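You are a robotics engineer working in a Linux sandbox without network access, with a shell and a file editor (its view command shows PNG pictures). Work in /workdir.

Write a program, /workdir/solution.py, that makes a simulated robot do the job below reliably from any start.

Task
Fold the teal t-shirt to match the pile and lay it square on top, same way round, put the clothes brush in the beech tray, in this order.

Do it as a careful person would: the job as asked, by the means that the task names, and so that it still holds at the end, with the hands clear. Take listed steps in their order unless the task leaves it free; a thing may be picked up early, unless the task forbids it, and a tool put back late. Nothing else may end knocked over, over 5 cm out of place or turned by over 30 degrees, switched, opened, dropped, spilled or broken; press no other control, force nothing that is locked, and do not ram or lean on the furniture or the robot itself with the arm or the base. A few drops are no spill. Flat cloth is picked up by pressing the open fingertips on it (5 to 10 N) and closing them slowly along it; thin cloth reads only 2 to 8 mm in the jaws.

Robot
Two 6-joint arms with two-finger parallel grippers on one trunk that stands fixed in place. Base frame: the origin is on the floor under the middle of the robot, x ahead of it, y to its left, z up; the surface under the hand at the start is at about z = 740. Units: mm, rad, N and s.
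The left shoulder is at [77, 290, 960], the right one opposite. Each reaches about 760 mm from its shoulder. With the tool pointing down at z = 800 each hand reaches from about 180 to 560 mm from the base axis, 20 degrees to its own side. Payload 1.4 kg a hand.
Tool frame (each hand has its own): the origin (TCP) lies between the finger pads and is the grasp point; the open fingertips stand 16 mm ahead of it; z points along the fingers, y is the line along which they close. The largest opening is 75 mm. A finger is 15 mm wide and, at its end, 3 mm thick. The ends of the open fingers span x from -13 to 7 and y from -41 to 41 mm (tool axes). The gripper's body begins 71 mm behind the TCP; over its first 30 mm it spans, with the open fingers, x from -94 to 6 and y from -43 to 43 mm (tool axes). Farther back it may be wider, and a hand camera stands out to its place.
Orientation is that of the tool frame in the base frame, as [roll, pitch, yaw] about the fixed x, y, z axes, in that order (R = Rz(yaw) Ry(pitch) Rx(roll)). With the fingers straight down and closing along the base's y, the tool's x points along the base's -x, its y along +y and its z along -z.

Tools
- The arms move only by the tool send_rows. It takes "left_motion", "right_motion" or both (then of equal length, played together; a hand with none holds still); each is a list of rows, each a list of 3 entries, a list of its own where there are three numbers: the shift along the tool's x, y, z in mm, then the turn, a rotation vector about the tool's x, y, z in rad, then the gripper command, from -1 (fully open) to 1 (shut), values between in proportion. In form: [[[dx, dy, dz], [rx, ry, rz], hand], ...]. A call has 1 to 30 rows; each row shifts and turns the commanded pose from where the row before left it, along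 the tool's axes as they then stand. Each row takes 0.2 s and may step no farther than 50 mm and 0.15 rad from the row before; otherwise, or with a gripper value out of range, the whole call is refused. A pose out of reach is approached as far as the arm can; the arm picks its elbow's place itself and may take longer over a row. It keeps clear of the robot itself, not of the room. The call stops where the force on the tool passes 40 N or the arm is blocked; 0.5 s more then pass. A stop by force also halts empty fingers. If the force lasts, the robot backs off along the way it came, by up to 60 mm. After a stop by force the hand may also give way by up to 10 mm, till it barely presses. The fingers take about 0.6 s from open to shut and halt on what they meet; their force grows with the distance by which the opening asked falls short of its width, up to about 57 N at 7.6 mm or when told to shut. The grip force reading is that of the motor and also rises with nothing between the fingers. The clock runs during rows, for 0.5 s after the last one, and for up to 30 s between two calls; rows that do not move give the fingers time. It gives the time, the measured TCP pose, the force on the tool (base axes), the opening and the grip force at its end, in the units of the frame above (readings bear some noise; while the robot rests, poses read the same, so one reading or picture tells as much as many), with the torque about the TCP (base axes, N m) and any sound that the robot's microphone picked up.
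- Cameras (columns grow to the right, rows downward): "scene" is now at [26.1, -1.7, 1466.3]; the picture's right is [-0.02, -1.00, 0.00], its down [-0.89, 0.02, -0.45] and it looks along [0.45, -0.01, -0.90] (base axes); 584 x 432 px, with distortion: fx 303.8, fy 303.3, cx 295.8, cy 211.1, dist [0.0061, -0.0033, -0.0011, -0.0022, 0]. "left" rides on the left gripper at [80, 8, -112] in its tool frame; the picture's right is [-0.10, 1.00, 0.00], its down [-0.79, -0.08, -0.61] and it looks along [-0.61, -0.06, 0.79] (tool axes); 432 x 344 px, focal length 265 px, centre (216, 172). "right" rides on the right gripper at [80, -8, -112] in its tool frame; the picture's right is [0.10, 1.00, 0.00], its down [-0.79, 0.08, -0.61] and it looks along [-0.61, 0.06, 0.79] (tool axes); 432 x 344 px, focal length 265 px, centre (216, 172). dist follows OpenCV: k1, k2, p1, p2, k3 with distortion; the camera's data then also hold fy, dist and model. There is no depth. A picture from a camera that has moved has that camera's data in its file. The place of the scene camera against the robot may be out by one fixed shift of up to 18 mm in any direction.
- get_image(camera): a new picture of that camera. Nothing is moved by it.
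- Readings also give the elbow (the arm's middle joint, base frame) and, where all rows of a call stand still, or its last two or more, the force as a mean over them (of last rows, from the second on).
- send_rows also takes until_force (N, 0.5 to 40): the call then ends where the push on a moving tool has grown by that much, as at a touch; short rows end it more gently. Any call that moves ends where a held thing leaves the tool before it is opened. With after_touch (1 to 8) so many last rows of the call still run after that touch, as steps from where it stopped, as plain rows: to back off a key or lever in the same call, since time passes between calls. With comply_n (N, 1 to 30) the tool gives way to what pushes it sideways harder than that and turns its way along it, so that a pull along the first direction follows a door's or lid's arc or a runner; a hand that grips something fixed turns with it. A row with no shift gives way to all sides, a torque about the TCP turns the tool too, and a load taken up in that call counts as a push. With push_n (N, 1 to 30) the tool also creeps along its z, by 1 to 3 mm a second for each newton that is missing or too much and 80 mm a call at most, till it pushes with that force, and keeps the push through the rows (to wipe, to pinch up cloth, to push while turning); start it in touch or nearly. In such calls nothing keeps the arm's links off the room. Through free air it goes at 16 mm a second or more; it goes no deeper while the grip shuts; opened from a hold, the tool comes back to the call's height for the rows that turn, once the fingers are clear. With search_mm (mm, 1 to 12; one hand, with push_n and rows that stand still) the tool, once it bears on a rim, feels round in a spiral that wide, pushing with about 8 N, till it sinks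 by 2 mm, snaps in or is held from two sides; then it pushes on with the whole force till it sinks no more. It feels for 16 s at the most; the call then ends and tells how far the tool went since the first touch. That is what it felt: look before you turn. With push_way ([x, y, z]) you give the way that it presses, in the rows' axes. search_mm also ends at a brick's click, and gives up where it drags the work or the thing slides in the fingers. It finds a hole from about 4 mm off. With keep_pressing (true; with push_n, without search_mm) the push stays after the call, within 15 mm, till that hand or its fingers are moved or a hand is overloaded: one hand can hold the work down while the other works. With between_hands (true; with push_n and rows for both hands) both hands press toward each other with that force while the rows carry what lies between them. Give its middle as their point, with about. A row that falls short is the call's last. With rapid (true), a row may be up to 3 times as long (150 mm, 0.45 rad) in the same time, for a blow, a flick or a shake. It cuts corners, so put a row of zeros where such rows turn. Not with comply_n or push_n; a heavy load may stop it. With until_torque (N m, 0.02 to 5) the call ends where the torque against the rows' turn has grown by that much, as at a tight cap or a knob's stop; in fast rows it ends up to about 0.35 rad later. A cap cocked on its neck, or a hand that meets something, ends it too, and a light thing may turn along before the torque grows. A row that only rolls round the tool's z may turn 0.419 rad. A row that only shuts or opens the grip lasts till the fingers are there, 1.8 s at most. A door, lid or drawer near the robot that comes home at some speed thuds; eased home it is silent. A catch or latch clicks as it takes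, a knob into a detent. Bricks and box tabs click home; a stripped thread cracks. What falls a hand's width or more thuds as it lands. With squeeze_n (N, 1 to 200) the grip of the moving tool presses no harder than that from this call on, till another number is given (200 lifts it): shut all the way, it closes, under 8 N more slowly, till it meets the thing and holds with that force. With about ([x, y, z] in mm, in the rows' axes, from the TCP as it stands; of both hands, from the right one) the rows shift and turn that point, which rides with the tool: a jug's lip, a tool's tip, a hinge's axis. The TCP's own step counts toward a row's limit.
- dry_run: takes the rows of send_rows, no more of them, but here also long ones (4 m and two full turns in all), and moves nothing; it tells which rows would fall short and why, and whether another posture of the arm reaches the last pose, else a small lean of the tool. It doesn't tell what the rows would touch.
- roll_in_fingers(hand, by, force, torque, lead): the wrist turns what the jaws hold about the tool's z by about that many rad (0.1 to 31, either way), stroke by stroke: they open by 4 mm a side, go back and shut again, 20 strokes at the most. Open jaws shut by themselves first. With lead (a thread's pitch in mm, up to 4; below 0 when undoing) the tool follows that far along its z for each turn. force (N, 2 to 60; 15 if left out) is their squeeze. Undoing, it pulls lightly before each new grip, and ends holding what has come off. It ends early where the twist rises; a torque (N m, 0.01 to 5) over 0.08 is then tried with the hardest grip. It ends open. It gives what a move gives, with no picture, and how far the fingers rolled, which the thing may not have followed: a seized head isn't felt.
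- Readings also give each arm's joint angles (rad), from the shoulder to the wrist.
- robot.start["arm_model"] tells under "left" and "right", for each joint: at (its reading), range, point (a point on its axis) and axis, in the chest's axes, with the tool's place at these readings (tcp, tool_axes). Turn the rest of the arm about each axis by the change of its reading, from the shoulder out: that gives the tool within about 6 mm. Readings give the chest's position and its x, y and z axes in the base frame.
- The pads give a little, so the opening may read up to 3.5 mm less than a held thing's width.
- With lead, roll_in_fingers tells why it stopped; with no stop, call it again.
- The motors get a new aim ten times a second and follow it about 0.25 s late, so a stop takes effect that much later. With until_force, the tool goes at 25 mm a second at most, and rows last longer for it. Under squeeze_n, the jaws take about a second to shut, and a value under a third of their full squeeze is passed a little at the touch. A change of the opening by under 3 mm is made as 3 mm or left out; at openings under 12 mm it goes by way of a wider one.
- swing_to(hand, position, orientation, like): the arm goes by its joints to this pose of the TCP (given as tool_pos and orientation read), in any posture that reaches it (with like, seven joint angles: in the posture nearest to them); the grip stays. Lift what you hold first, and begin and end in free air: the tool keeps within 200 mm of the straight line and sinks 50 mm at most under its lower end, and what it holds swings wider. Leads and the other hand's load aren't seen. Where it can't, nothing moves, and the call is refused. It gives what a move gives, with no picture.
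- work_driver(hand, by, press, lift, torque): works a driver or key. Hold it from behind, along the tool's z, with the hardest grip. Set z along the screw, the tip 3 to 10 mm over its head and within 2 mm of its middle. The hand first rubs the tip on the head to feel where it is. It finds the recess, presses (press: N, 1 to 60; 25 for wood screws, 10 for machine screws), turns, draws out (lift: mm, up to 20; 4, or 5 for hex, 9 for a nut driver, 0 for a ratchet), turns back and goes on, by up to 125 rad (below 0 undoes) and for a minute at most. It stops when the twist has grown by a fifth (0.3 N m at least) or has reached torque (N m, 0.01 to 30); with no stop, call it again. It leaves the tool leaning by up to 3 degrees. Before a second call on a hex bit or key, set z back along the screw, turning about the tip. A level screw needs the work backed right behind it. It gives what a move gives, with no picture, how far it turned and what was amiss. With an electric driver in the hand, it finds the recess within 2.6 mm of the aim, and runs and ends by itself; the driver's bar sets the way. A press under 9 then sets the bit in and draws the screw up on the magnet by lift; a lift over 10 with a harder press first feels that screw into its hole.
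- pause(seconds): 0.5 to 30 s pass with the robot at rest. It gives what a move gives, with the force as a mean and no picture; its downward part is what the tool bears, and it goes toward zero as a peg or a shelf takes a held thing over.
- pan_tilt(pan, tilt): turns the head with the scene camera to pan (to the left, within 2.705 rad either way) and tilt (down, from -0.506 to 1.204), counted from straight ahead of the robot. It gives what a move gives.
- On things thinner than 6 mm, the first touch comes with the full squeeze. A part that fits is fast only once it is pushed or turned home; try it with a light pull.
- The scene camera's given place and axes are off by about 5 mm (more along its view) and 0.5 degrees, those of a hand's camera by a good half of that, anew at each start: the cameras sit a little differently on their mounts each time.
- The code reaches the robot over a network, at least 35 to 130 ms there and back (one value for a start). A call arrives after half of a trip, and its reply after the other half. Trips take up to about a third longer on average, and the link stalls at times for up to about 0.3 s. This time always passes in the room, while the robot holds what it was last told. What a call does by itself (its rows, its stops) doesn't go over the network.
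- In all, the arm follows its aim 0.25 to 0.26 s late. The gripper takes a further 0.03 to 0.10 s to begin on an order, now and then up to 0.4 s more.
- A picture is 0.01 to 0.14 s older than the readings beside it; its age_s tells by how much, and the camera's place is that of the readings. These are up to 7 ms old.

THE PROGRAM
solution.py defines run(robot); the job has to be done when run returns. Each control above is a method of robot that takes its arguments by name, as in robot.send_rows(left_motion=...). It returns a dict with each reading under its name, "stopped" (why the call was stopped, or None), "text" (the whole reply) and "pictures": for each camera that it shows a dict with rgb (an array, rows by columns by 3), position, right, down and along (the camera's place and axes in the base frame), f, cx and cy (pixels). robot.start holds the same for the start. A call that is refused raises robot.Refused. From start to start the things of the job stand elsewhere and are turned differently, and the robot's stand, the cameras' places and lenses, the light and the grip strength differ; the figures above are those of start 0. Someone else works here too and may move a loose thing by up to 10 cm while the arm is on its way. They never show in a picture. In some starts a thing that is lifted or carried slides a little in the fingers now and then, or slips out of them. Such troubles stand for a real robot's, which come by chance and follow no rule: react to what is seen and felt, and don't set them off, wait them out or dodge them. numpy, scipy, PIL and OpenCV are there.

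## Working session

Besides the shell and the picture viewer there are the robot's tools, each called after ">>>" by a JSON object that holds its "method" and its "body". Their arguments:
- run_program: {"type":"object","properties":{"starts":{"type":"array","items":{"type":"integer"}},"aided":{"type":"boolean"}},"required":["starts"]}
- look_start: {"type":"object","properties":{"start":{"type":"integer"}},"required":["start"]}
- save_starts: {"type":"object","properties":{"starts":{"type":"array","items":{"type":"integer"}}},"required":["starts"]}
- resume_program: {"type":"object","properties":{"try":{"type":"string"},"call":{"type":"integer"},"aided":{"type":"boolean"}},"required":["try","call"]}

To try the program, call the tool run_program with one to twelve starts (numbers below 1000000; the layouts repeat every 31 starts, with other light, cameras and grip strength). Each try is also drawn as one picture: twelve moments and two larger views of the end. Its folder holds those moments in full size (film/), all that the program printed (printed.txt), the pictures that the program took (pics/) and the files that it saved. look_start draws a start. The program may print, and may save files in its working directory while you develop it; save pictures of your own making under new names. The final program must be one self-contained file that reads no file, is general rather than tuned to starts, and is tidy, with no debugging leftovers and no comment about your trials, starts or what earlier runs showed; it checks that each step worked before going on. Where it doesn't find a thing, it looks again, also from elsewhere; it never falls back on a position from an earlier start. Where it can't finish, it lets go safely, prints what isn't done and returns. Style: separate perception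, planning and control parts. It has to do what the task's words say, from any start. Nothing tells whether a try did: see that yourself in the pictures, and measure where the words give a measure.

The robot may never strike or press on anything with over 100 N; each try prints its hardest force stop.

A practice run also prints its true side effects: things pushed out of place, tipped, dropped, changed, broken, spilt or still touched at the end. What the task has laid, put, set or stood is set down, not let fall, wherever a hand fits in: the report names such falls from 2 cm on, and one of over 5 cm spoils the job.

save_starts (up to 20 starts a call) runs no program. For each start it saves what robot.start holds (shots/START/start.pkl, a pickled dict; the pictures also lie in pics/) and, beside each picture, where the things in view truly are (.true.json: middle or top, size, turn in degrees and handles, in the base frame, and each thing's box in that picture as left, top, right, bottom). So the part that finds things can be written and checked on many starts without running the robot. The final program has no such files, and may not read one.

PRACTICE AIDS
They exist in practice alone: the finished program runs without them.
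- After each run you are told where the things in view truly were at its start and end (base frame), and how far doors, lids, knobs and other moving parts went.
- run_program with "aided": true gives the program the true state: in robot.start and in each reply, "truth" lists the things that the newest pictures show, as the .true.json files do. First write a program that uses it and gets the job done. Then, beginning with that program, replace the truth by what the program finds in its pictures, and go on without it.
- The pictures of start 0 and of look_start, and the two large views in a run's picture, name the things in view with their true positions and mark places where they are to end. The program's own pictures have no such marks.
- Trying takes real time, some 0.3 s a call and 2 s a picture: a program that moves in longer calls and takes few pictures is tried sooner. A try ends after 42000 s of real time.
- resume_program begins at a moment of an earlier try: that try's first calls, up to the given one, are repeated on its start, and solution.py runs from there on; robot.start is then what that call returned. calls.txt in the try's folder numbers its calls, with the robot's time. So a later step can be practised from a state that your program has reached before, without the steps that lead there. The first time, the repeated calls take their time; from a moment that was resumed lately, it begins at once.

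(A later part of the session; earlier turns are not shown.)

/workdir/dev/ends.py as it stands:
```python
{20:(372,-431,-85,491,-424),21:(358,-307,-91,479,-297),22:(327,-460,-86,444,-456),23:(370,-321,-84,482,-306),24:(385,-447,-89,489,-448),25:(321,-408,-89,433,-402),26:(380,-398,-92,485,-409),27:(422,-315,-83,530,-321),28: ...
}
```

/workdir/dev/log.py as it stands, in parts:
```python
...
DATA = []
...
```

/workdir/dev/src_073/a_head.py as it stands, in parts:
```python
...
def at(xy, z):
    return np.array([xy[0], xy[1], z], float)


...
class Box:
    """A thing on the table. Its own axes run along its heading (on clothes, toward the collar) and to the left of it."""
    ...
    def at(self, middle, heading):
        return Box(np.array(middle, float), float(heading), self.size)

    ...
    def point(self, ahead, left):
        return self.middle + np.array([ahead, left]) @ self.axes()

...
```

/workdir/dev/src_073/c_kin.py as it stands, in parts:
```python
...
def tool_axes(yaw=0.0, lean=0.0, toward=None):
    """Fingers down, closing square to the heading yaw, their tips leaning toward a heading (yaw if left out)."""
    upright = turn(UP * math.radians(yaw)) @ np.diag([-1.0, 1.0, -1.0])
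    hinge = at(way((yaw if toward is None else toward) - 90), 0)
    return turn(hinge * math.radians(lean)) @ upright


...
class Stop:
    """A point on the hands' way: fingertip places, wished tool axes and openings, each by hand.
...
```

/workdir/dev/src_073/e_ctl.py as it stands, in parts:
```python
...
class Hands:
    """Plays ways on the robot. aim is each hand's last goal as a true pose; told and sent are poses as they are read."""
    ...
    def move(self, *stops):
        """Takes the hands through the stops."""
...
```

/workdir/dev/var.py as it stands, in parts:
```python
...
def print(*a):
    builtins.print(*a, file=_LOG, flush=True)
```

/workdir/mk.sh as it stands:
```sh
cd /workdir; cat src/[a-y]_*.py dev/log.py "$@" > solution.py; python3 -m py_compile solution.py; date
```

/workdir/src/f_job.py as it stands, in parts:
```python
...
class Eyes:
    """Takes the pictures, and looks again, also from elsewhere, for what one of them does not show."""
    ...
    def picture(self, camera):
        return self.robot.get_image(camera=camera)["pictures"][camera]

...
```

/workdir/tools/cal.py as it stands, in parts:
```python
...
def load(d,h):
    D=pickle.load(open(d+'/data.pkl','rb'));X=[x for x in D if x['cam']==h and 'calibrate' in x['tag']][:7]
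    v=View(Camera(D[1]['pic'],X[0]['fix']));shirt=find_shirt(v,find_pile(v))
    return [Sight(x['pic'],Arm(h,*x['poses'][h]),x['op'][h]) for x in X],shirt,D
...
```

```bash
cd /workdir && python3 - <<'E'
import json,glob
f=sorted(glob.glob('shots/*/pics/*scene*.true.json'))[:3]
for p in f:
    d=json.load(open(p))
    L=d if isinstance(d,list) else d.get('things',d)
    for t in L:
        if 'fold' in t['name']: print(p,t)
E
grep -n "def tool_axes" -A14 dev/final_073.py; cat dev/log.py | head -70; cat tools/final.py; ls runs/082_start28 runs/082_start28/pics runs/082_start28/film
```

```text
shots/0/pics/000_scene.true.json {'name': 'folded teal t-shirt', 'centre': [306.0, -395.0, 771.0], 'size': [215.0, 244.0, 21.0], 'yaw': -91.0, 'tilt': 0, 'foot_top_z': [761.0, 781.0], 'box': [404, 189, 504, 278]}
shots/0/pics/000_scene.true.json {'name': 'folded teal t-shirt', 'centre': [303.0, -392.0, 750.0], 'size': [215.0, 244.0, 21.0], 'yaw': -93.0, 'tilt': 0, 'foot_top_z': [738.0, 762.0], 'box': [401, 195, 488, 280]}
shots/1/pics/000_scene.true.json {'name': 'folded teal t-shirt', 'centre': [311.0, -351.0, 771.0], 'size': [215.0, 244.0, 21.0], 'yaw': -85.0, 'tilt': 0, 'foot_top_z': [761.0, 781.0], 'box': [364, 194, 452, 269]}
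shots/1/pics/000_scene.true.json {'name': 'folded teal t-shirt', 'centre': [312.0, -344.0, 750.0], 'size': [215.0, 244.0, 21.0], 'yaw': -88.0, 'tilt': 0, 'foot_top_z': [738.0, 762.0], 'box': [362, 204, 446, 272]}
shots/10/pics/000_scene.true.json {'name': 'folded teal t-shirt', 'centre': [312.0, -294.0, 771.0], 'size': [215.0, 244.0, 21.0], 'yaw': -88.0, 'tilt': 0, 'foot_top_z': [761.0, 781.0], 'box': [397, 208, 479, 303]}
shots/10/pics/000_scene.true.json {'name': 'folded teal t-shirt', 'centre': [309.0, -290.0, 750.0], 'size': [215.0, 244.0, 21.0], 'yaw': -91.0, 'tilt': 0, 'foot_top_z': [738.0, 762.0], 'box': [392, 213, 469, 308]}
566:def tool_axes(yaw=0.0, lean=0.0, toward=None):
567-    """Fingers down, closing square to the heading yaw, their tips leaning toward a heading (yaw if left out)."""
568-    upright = turn(UP * math.radians(yaw)) @ np.diag([-1.0, 1.0, -1.0])
569-    hinge = at(way((yaw if toward is None else toward) - 90), 0)
570-    return turn(hinge * math.radians(lean)) @ upright
571-
572-
573-class Arm:
574-    """An arm's posture for a given place of its fingertips and given tool axes (joint angles in rad)."""
575-
576-    def __init__(self, hand, tip, axes):
577-        self.tip, self.axes = tip, axes
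578-        self.tcp = tip - axes @ FINGERTIP
579-        self.wrist = self.tcp + axes @ WRIST
580-        self.base = at(arm_base(hand), SHOULDER_Z)


import time, builtins, os, pickle, traceback
_LOG = open("log.txt", "w") if os.getcwd() != "/workdir" else None
_T0 = time.time()
_N = [0]
DATA = []


def log(*a):
    builtins.print(*a, file=_LOG, flush=True)


def _where():
    return ">".join(f.name for f in traceback.extract_stack() if f.name in dir(Job) + ["park", "pinch", "let_go", "calibrate", "slide", "set_down", "feel_table", "lower"] and f.name not in ("work", "__init__"))


def _b(b):
    return f"Box(np.array([{b.middle[0]:.0f}., {b.middle[1]:.0f}]), {b.heading:.1f}, ({b.size[0]:.0f}, {b.size[1]:.0f}))" if isinstance(b, Box) else type(b).__name__


def _send(self, poses, old=Hands.send, **k):
    ok = old(self, poses, **k)
    _N[0] += 1
    L = self.reply
    log(f"#{_N[0]} {_where()} t={L['time_s']} wall={time.time()-_T0:.0f}", L['stopped'] or "")
    for h in poses[0]:
        p, R = self.pose(h)
        log(f"    {h[0]} tip={p.round()} err={np.round(p-self.aim[h][0])} rot={np.degrees(norm(rotvec_of(R @ self.aim[h][1].T))):.0f} z={R[:,2].round(2)} y={R[:,1].round(2)} F={np.round(L[h+'_ft_force'])} op={L[h+'_opening']} gf={L[h+'_grasp_force']:.0f}")
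    extra = [l for l in L["text"].split("\n") if not l.startswith(("time_s", "left_", "right_", "left joints", "right joints", "chest", "head", "stops so far"))]
    if extra and _LOG:
        log("   TEXT", extra)
    return ok


def _leg(self, start, stop, old=Hands.leg):
    out = old(self, start, stop)
    self.strain = max(Arm(h, at(self.aim[h][0], max(self.aim[h][0][2], stop.floor)), self.aim[h][1]).strain(stop.floor).max() for h in stop.tips)
    off = {h: round(np.degrees(norm(rotvec_of(stop.axes[h].T @ self.aim[h][1])))) for h in stop.axes if h in stop.tips and stop.floor == 745 and stop.tips[h][2] < 755}
    if self.strain > 0.03 or max(off.values(), default=0) > 6:
        log("   !! strain", _where(), round(self.strain, 2), off, {h: np.round(p).tolist() for h, p in stop.tips.items()})
    return out


def _picture(self, camera):
    r = self.robot.get_image(camera=camera)
    _N[0] += 1
    T = r.get("truth", [])
    T = T if isinstance(T, list) else T.get("things", [])
    log(f"#{_N[0]} pic {camera} {_where()}")
    for t in T if camera == "scene" else []:
        if t["name"].startswith("folded") or t["name"] == "clothes brush":
            log("   truth", t["name"][:7], t["centre"], t["yaw"] + 90)
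    DATA.append(dict(n=_N[0], cam=camera, tag=_where(), truth=T, fix=self.fix, pic=r["pictures"][camera], poses={h: self.hands.reading(h) for h in HANDS}, op={h: self.hands.opening(h) for h in HANDS}, cal={h: (c.mount, c.sizes) for h, c in self.hands.calibration.items()}))
    if _LOG:
        pickle.dump(DATA, open("data.pkl", "wb"))
    return r["pictures"][camera]


def _find(self, name, finder, fresh=True, old=Eyes.find):
    out = old(self, name, finder, fresh)
    log("   SEEN", name, _b(out))
    return out


def _spy(name):
    old = globals()[name]

    def new(*a, **k):
        out = old(*a, **k)
"""final.py RUN: the last scene picture of each unaided try, seen from above, with the pile's true outline (red), +15 (yellow), -25 (white)"""
import sys,json;sys.path.insert(0,'/workdir/tools')
from show import *
T=eval(open('/workdir/dev/ends.py').read())
def pic(f): return dict(json.load(open(f[:-3]+'json')),rgb=cv2.imread(f)[:,:,::-1])
ims=[];names=[]
for d in sorted(glob.glob(f'/workdir/runs/{sys.argv[1]}_*'),key=num):
    P=sorted(glob.glob(d+'/pics/*scene.png'));x=dict(pic=pic(P[-1]),fix=aim_scene_camera([pic(P[1]),pic(P[2])]))
    cx,cy,yaw,nx,ny=T[num(d)];b=Box(np.array([cx,cy],float),yaw+90,(244,215));s=1.05
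    im=crop(x,b,(170,170),793,s);px=lambda p:np.round((170-b.local(p))*s)[...,::-1].astype('i4')
    for m,c in((0,(0,0,255)),(15,(0,255,255)),(-25,(255,255,255))): cv2.polylines(im,[px(b.corners(m))],True,c)
    cv2.circle(im,tuple(px(np.array([nx,ny])).tolist()),3,(255,0,255),-1)
    ims.append(im);names.append(num(d));print(num(d),'neck',b.local(np.array([nx,ny])).round(),end='; ')
cv2.imwrite('/workdir/v/a.png',mont(ims,4,names))
runs/082_start28:
calls.txt
data.pkl
film
film.png
log.txt
pics
printed.txt
solution.py

runs/082_start28/film:
00_0s.png
01_20s.png
02_38s.png
03_55s.png
04_78s.png
05_102s.png
06_125s.png
07_155s.png
08_189s.png
09_227s.png
10_267s.png
11_285s.png

runs/082_start28/pics:
167_scene.json
167_scene.png
168_scene.json
168_scene.png
170_right.json
170_right.png
172_right.json
172_right.png
174_right.json
174_right.png
176_right.json
176_right.png
```

View /workdir/runs/082_start28/film.png

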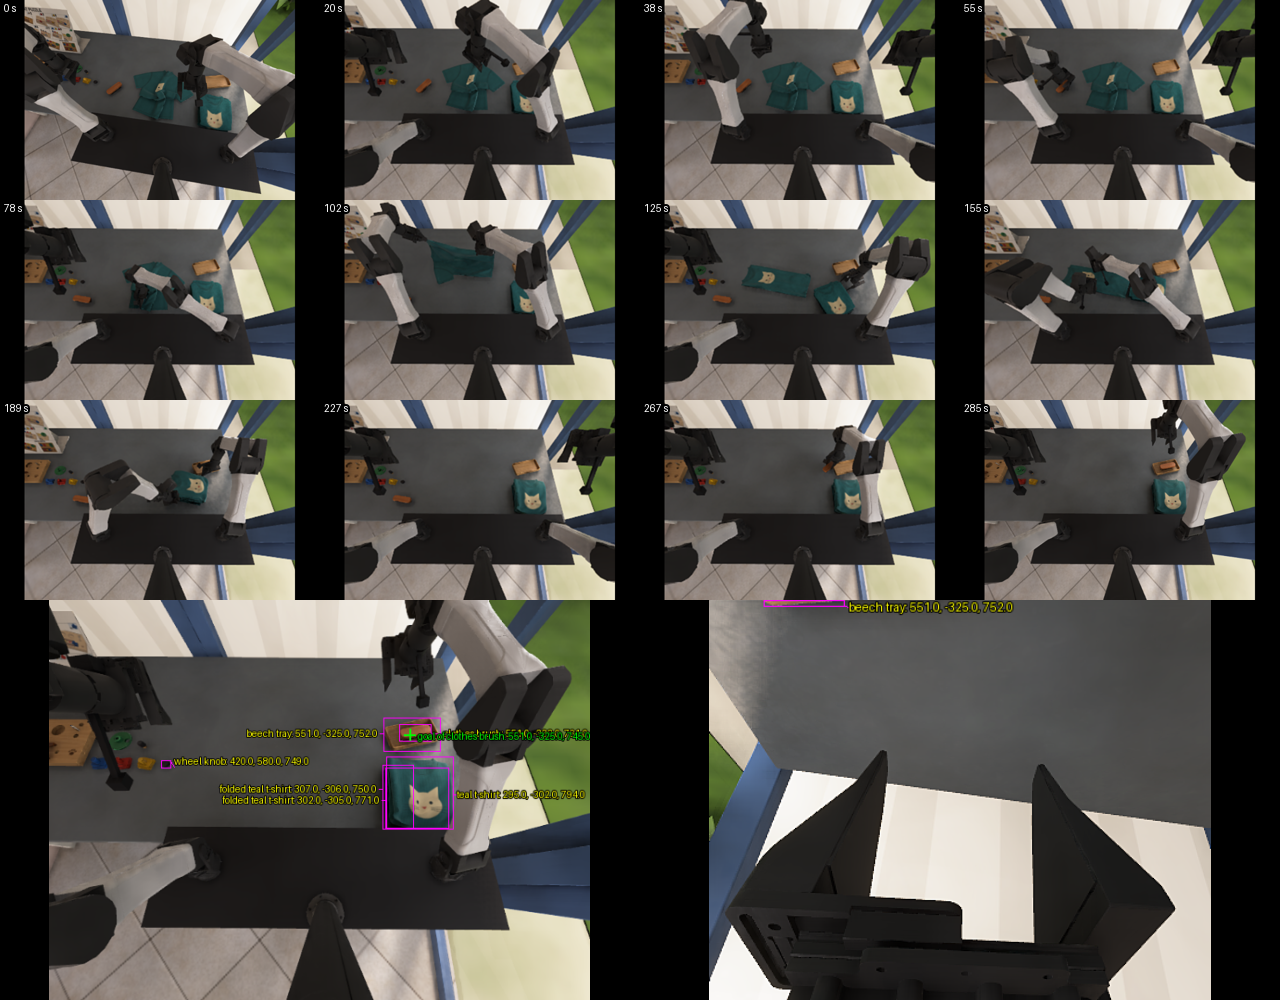

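```bash
cd /workdir && cat > dev/e38.py <<'E'

def run(robot):
    """hand pictures of the finished pile from above"""
    hands=Hands(robot);eyes=Eyes(robot,hands);eyes.picture('scene')
    T=[t for x in DATA for t in x['truth'] if t['name'][:4]=='fold'];t=max(T,key=lambda t:t['centre'][2])
    b=Box(np.array(t['centre'][:2]),t['yaw']+90,(244,215))
    for a,l,z,lean in ((-40,0,1150,-30),(-70,-100,1100,-25)):
        eye=at(b.point(a,l),z);ax=tool_axes(0,lean)
        tip=eye-ax@np.array([83,-8,-128.])
        hands.move(Stop({'right':tip},{'right':ax},75,pace=45,rows=2));eyes.picture('right')
    t=next(t for t in DATA[0]['truth'] if t['name'].startswith('teal'))
    print(t)
E
sh mk.sh dev/e38.py
```

```text
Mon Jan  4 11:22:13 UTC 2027
```

>>> {"method": "resume_program", "body": {"try": "073_start28", "call": 136, "aided": true}}

```text
start 28: the program ran to its end; ended at 281 s after 5 calls; force stops 0; side effects: none; picture: runs/085_start28/film.png
truly, at the start (base frame, mm): teal t-shirt middle [405.0, 82.0, 747.0], its own corners (two of the hem, then the upper outer ends) [[248.0, 250.0, 742.0], [218.0, -33.0, 742.0], [428.0, -158.0, 742.0], [526.0, 303.0, 742.0]], the middle of its top edge [593.0, 46.0, 746.0], 66% lying open; clothes brush middle [382.0, 412.0, 756.0], turned -126.0 degrees; tee tray top [551.0, -325.0, 745.0], turned -76.0 degrees; wheel knob middle [420.0, 580.0, 749.0], turned -90.0 degrees; yellow slider middle [422.0, 652.0, 757.0], turned -102.0 degrees; red slider middle [422.0, 735.0, 757.0], turned -82.0 degrees; folded teal t-shirt middle [308.0, -296.0, 771.0], turned -93.0 degrees; stop peg middle [495.0, 680.0, 755.0], turned -90.0 degrees; folded teal t-shirt middle [305.0, -295.0, 750.0], turned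 -95.0 degrees; blue slider middle [422.0, 818.0, 757.0], turned -85.0 degrees; treat wheel middle [520.0, 780.0, 749.0], turned -90.0 degrees; beech tray middle [551.0, -325.0, 752.0], turned -76.0 degrees
truly, at the end (base frame, mm): teal t-shirt middle [295.0, -302.0, 794.0], its own corners (two of the hem, then the upper outer ends) [[399.0, -283.0, 790.0], [381.0, -369.0, 791.0], [347.0, -241.0, 791.0], [344.0, -366.0, 801.0]], the middle of its top edge [421.0, -317.0, 782.0], 27% lying open; clothes brush middle [551.0, -333.0, 761.0], turned -166.0 degrees; tee tray top [551.0, -325.0, 745.0], turned -76.0 degrees; folded teal t-shirt middle [302.0, -305.0, 771.0], turned -94.0 degrees; folded teal t-shirt middle [307.0, -306.0, 750.0], turned -94.0 degrees; beech tray middle [551.0, -325.0, 752.0], turned -76.0 degrees; wheel knob middle [420.0, 580.0, 749.0], turned -90.0 degrees
{'name': 'teal t-shirt', 'centre': [295.0, -302.0, 794.0], 'corners': [[409.0, -411.0, 786.0], [418.0, -209.0, 794.0], [195.0, -203.0, 795.0], [177.0, -369.0, 792.0]], 'top_z': 816.0, 'own_corners': [[399.0, -283.0, 790.0], [381.0, -369.0, 791.0], [347.0, -241.0, 791.0], [344.0, -366.0, 801.0]], 'lies_open': 0.27, 'neck': [421.0, -317.0, 782.0]}
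```

>>> {"method": "resume_program", "body": {"try": "073_start23", "call": 132, "aided": true}}

```text
start 23: the program ran to its end; ended at 268 s after 5 calls; force stops 0; side effects: none; picture: runs/086_start23/film.png
truly, at the start (base frame, mm): teal t-shirt middle [432.0, 102.0, 747.0], its own corners (two of the hem, then the upper outer ends) [[263.0, 257.0, 742.0], [254.0, -28.0, 742.0], [474.0, -136.0, 742.0], [536.0, 331.0, 742.0]], the middle of its top edge [622.0, 80.0, 746.0], 67% lying open; clothes brush middle [494.0, 423.0, 756.0], turned -167.0 degrees; folded teal t-shirt middle [363.0, -323.0, 771.0], turned -86.0 degrees; folded teal t-shirt middle [362.0, -317.0, 750.0], turned -89.0 degrees
truly, at the end (base frame, mm): teal t-shirt middle [358.0, -327.0, 793.0], its own corners (two of the hem, then the upper outer ends) [[459.0, -297.0, 789.0], [457.0, -376.0, 789.0], [402.0, -264.0, 791.0], [419.0, -383.0, 801.0]], the middle of its top edge [482.0, -306.0, 783.0], 27% lying open; clothes brush middle [704.0, -268.0, 761.0], turned 149.0 degrees; tee tray top [694.0, -276.0, 745.0], turned -117.0 degrees; folded teal t-shirt middle [370.0, -321.0, 771.0], turned -84.0 degrees; folded teal t-shirt middle [377.0, -314.0, 750.0], turned -85.0 degrees; wheel knob middle [470.0, 580.0, 749.0], turned -90.0 degrees; beech tray middle [694.0, -276.0, 752.0], turned -117.0 degrees
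{'name': 'teal t-shirt', 'centre': [358.0, -327.0, 793.0], 'corners': [[264.0, -412.0, 788.0], [491.0, -405.0, 800.0], [460.0, -208.0, 791.0], [241.0, -240.0, 798.0]], 'top_z': 816.0, 'own_corners': [[459.0, -297.0, 789.0], [457.0, -376.0, 789.0], [402.0, -264.0, 791.0], [419.0, -383.0, 801.0]], 'lies_open': 0.27, 'neck': [482.0, -306.0, 783.0]}
```

```bash
cd /workdir && cp dev/final_073.py solution.py && md5sum solution.py && python3 - <<'E'
import cv2,glob,numpy as np
rows=[]
for d in sorted(glob.glob('runs/08[56]_*')):
    rows.append(np.hstack([cv2.resize(cv2.imread(f),None,fx=1.5,fy=1.5) for f in sorted(glob.glob(d+'/pics/*right.png'))]))
im=np.vstack(rows).astype(float)/255
cv2.imwrite('v/b.png',(im**0.65*255).astype('u1'))
E
```

```text
0053cdfd9d5bfe60198f82a0086d5647  solution.py
```

View /workdir/v/b.png

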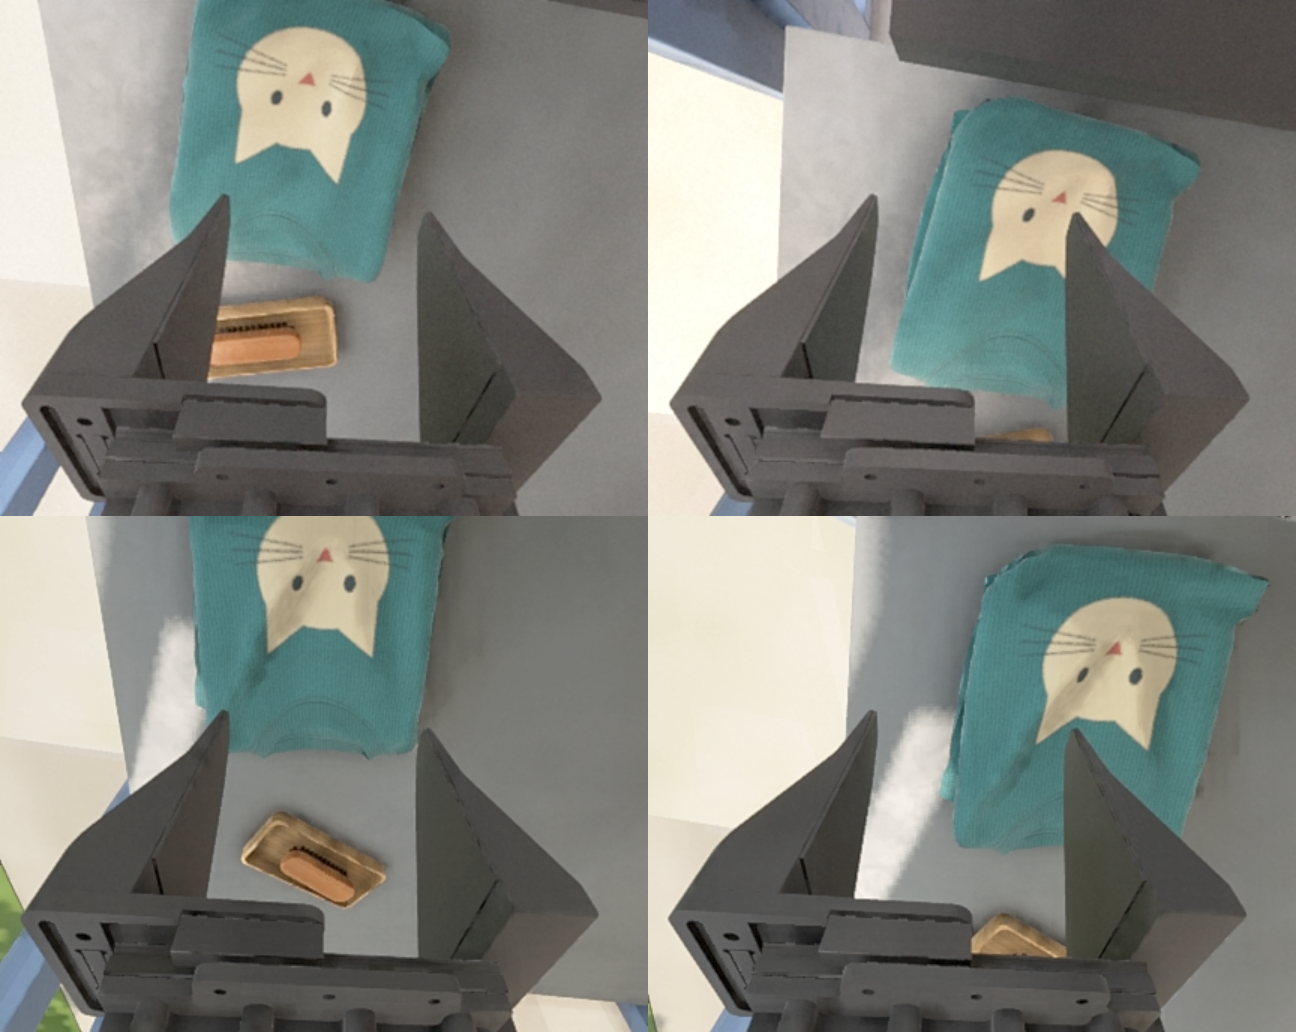

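```bash
cd /workdir && cmp solution.py runs/073_start30/solution.py && echo identical-to-tested && python3 -m py_compile solution.py && python3 -c "import solution; print(solution.run)" && grep -nE "^(import|from) " solution.py; grep -nE "open\(|pickle|truth|imwrite|imread|np\.load" solution.py; echo checked
```

```text
identical-to-tested
<function run at 0x7f874bd7f060>
5:import math
6:import re
7:from dataclasses import dataclass, field, replace
8:from functools import reduce
10:import cv2
11:import numpy as np
12:from scipy.interpolate import PchipInterpolator
13:from scipy.ndimage import gaussian_filter1d, map_coordinates
14:from scipy.optimize import least_squares
15:from scipy.spatial import ConvexHull
16:from scipy.spatial.transform import Rotation, Slerp
checked
```

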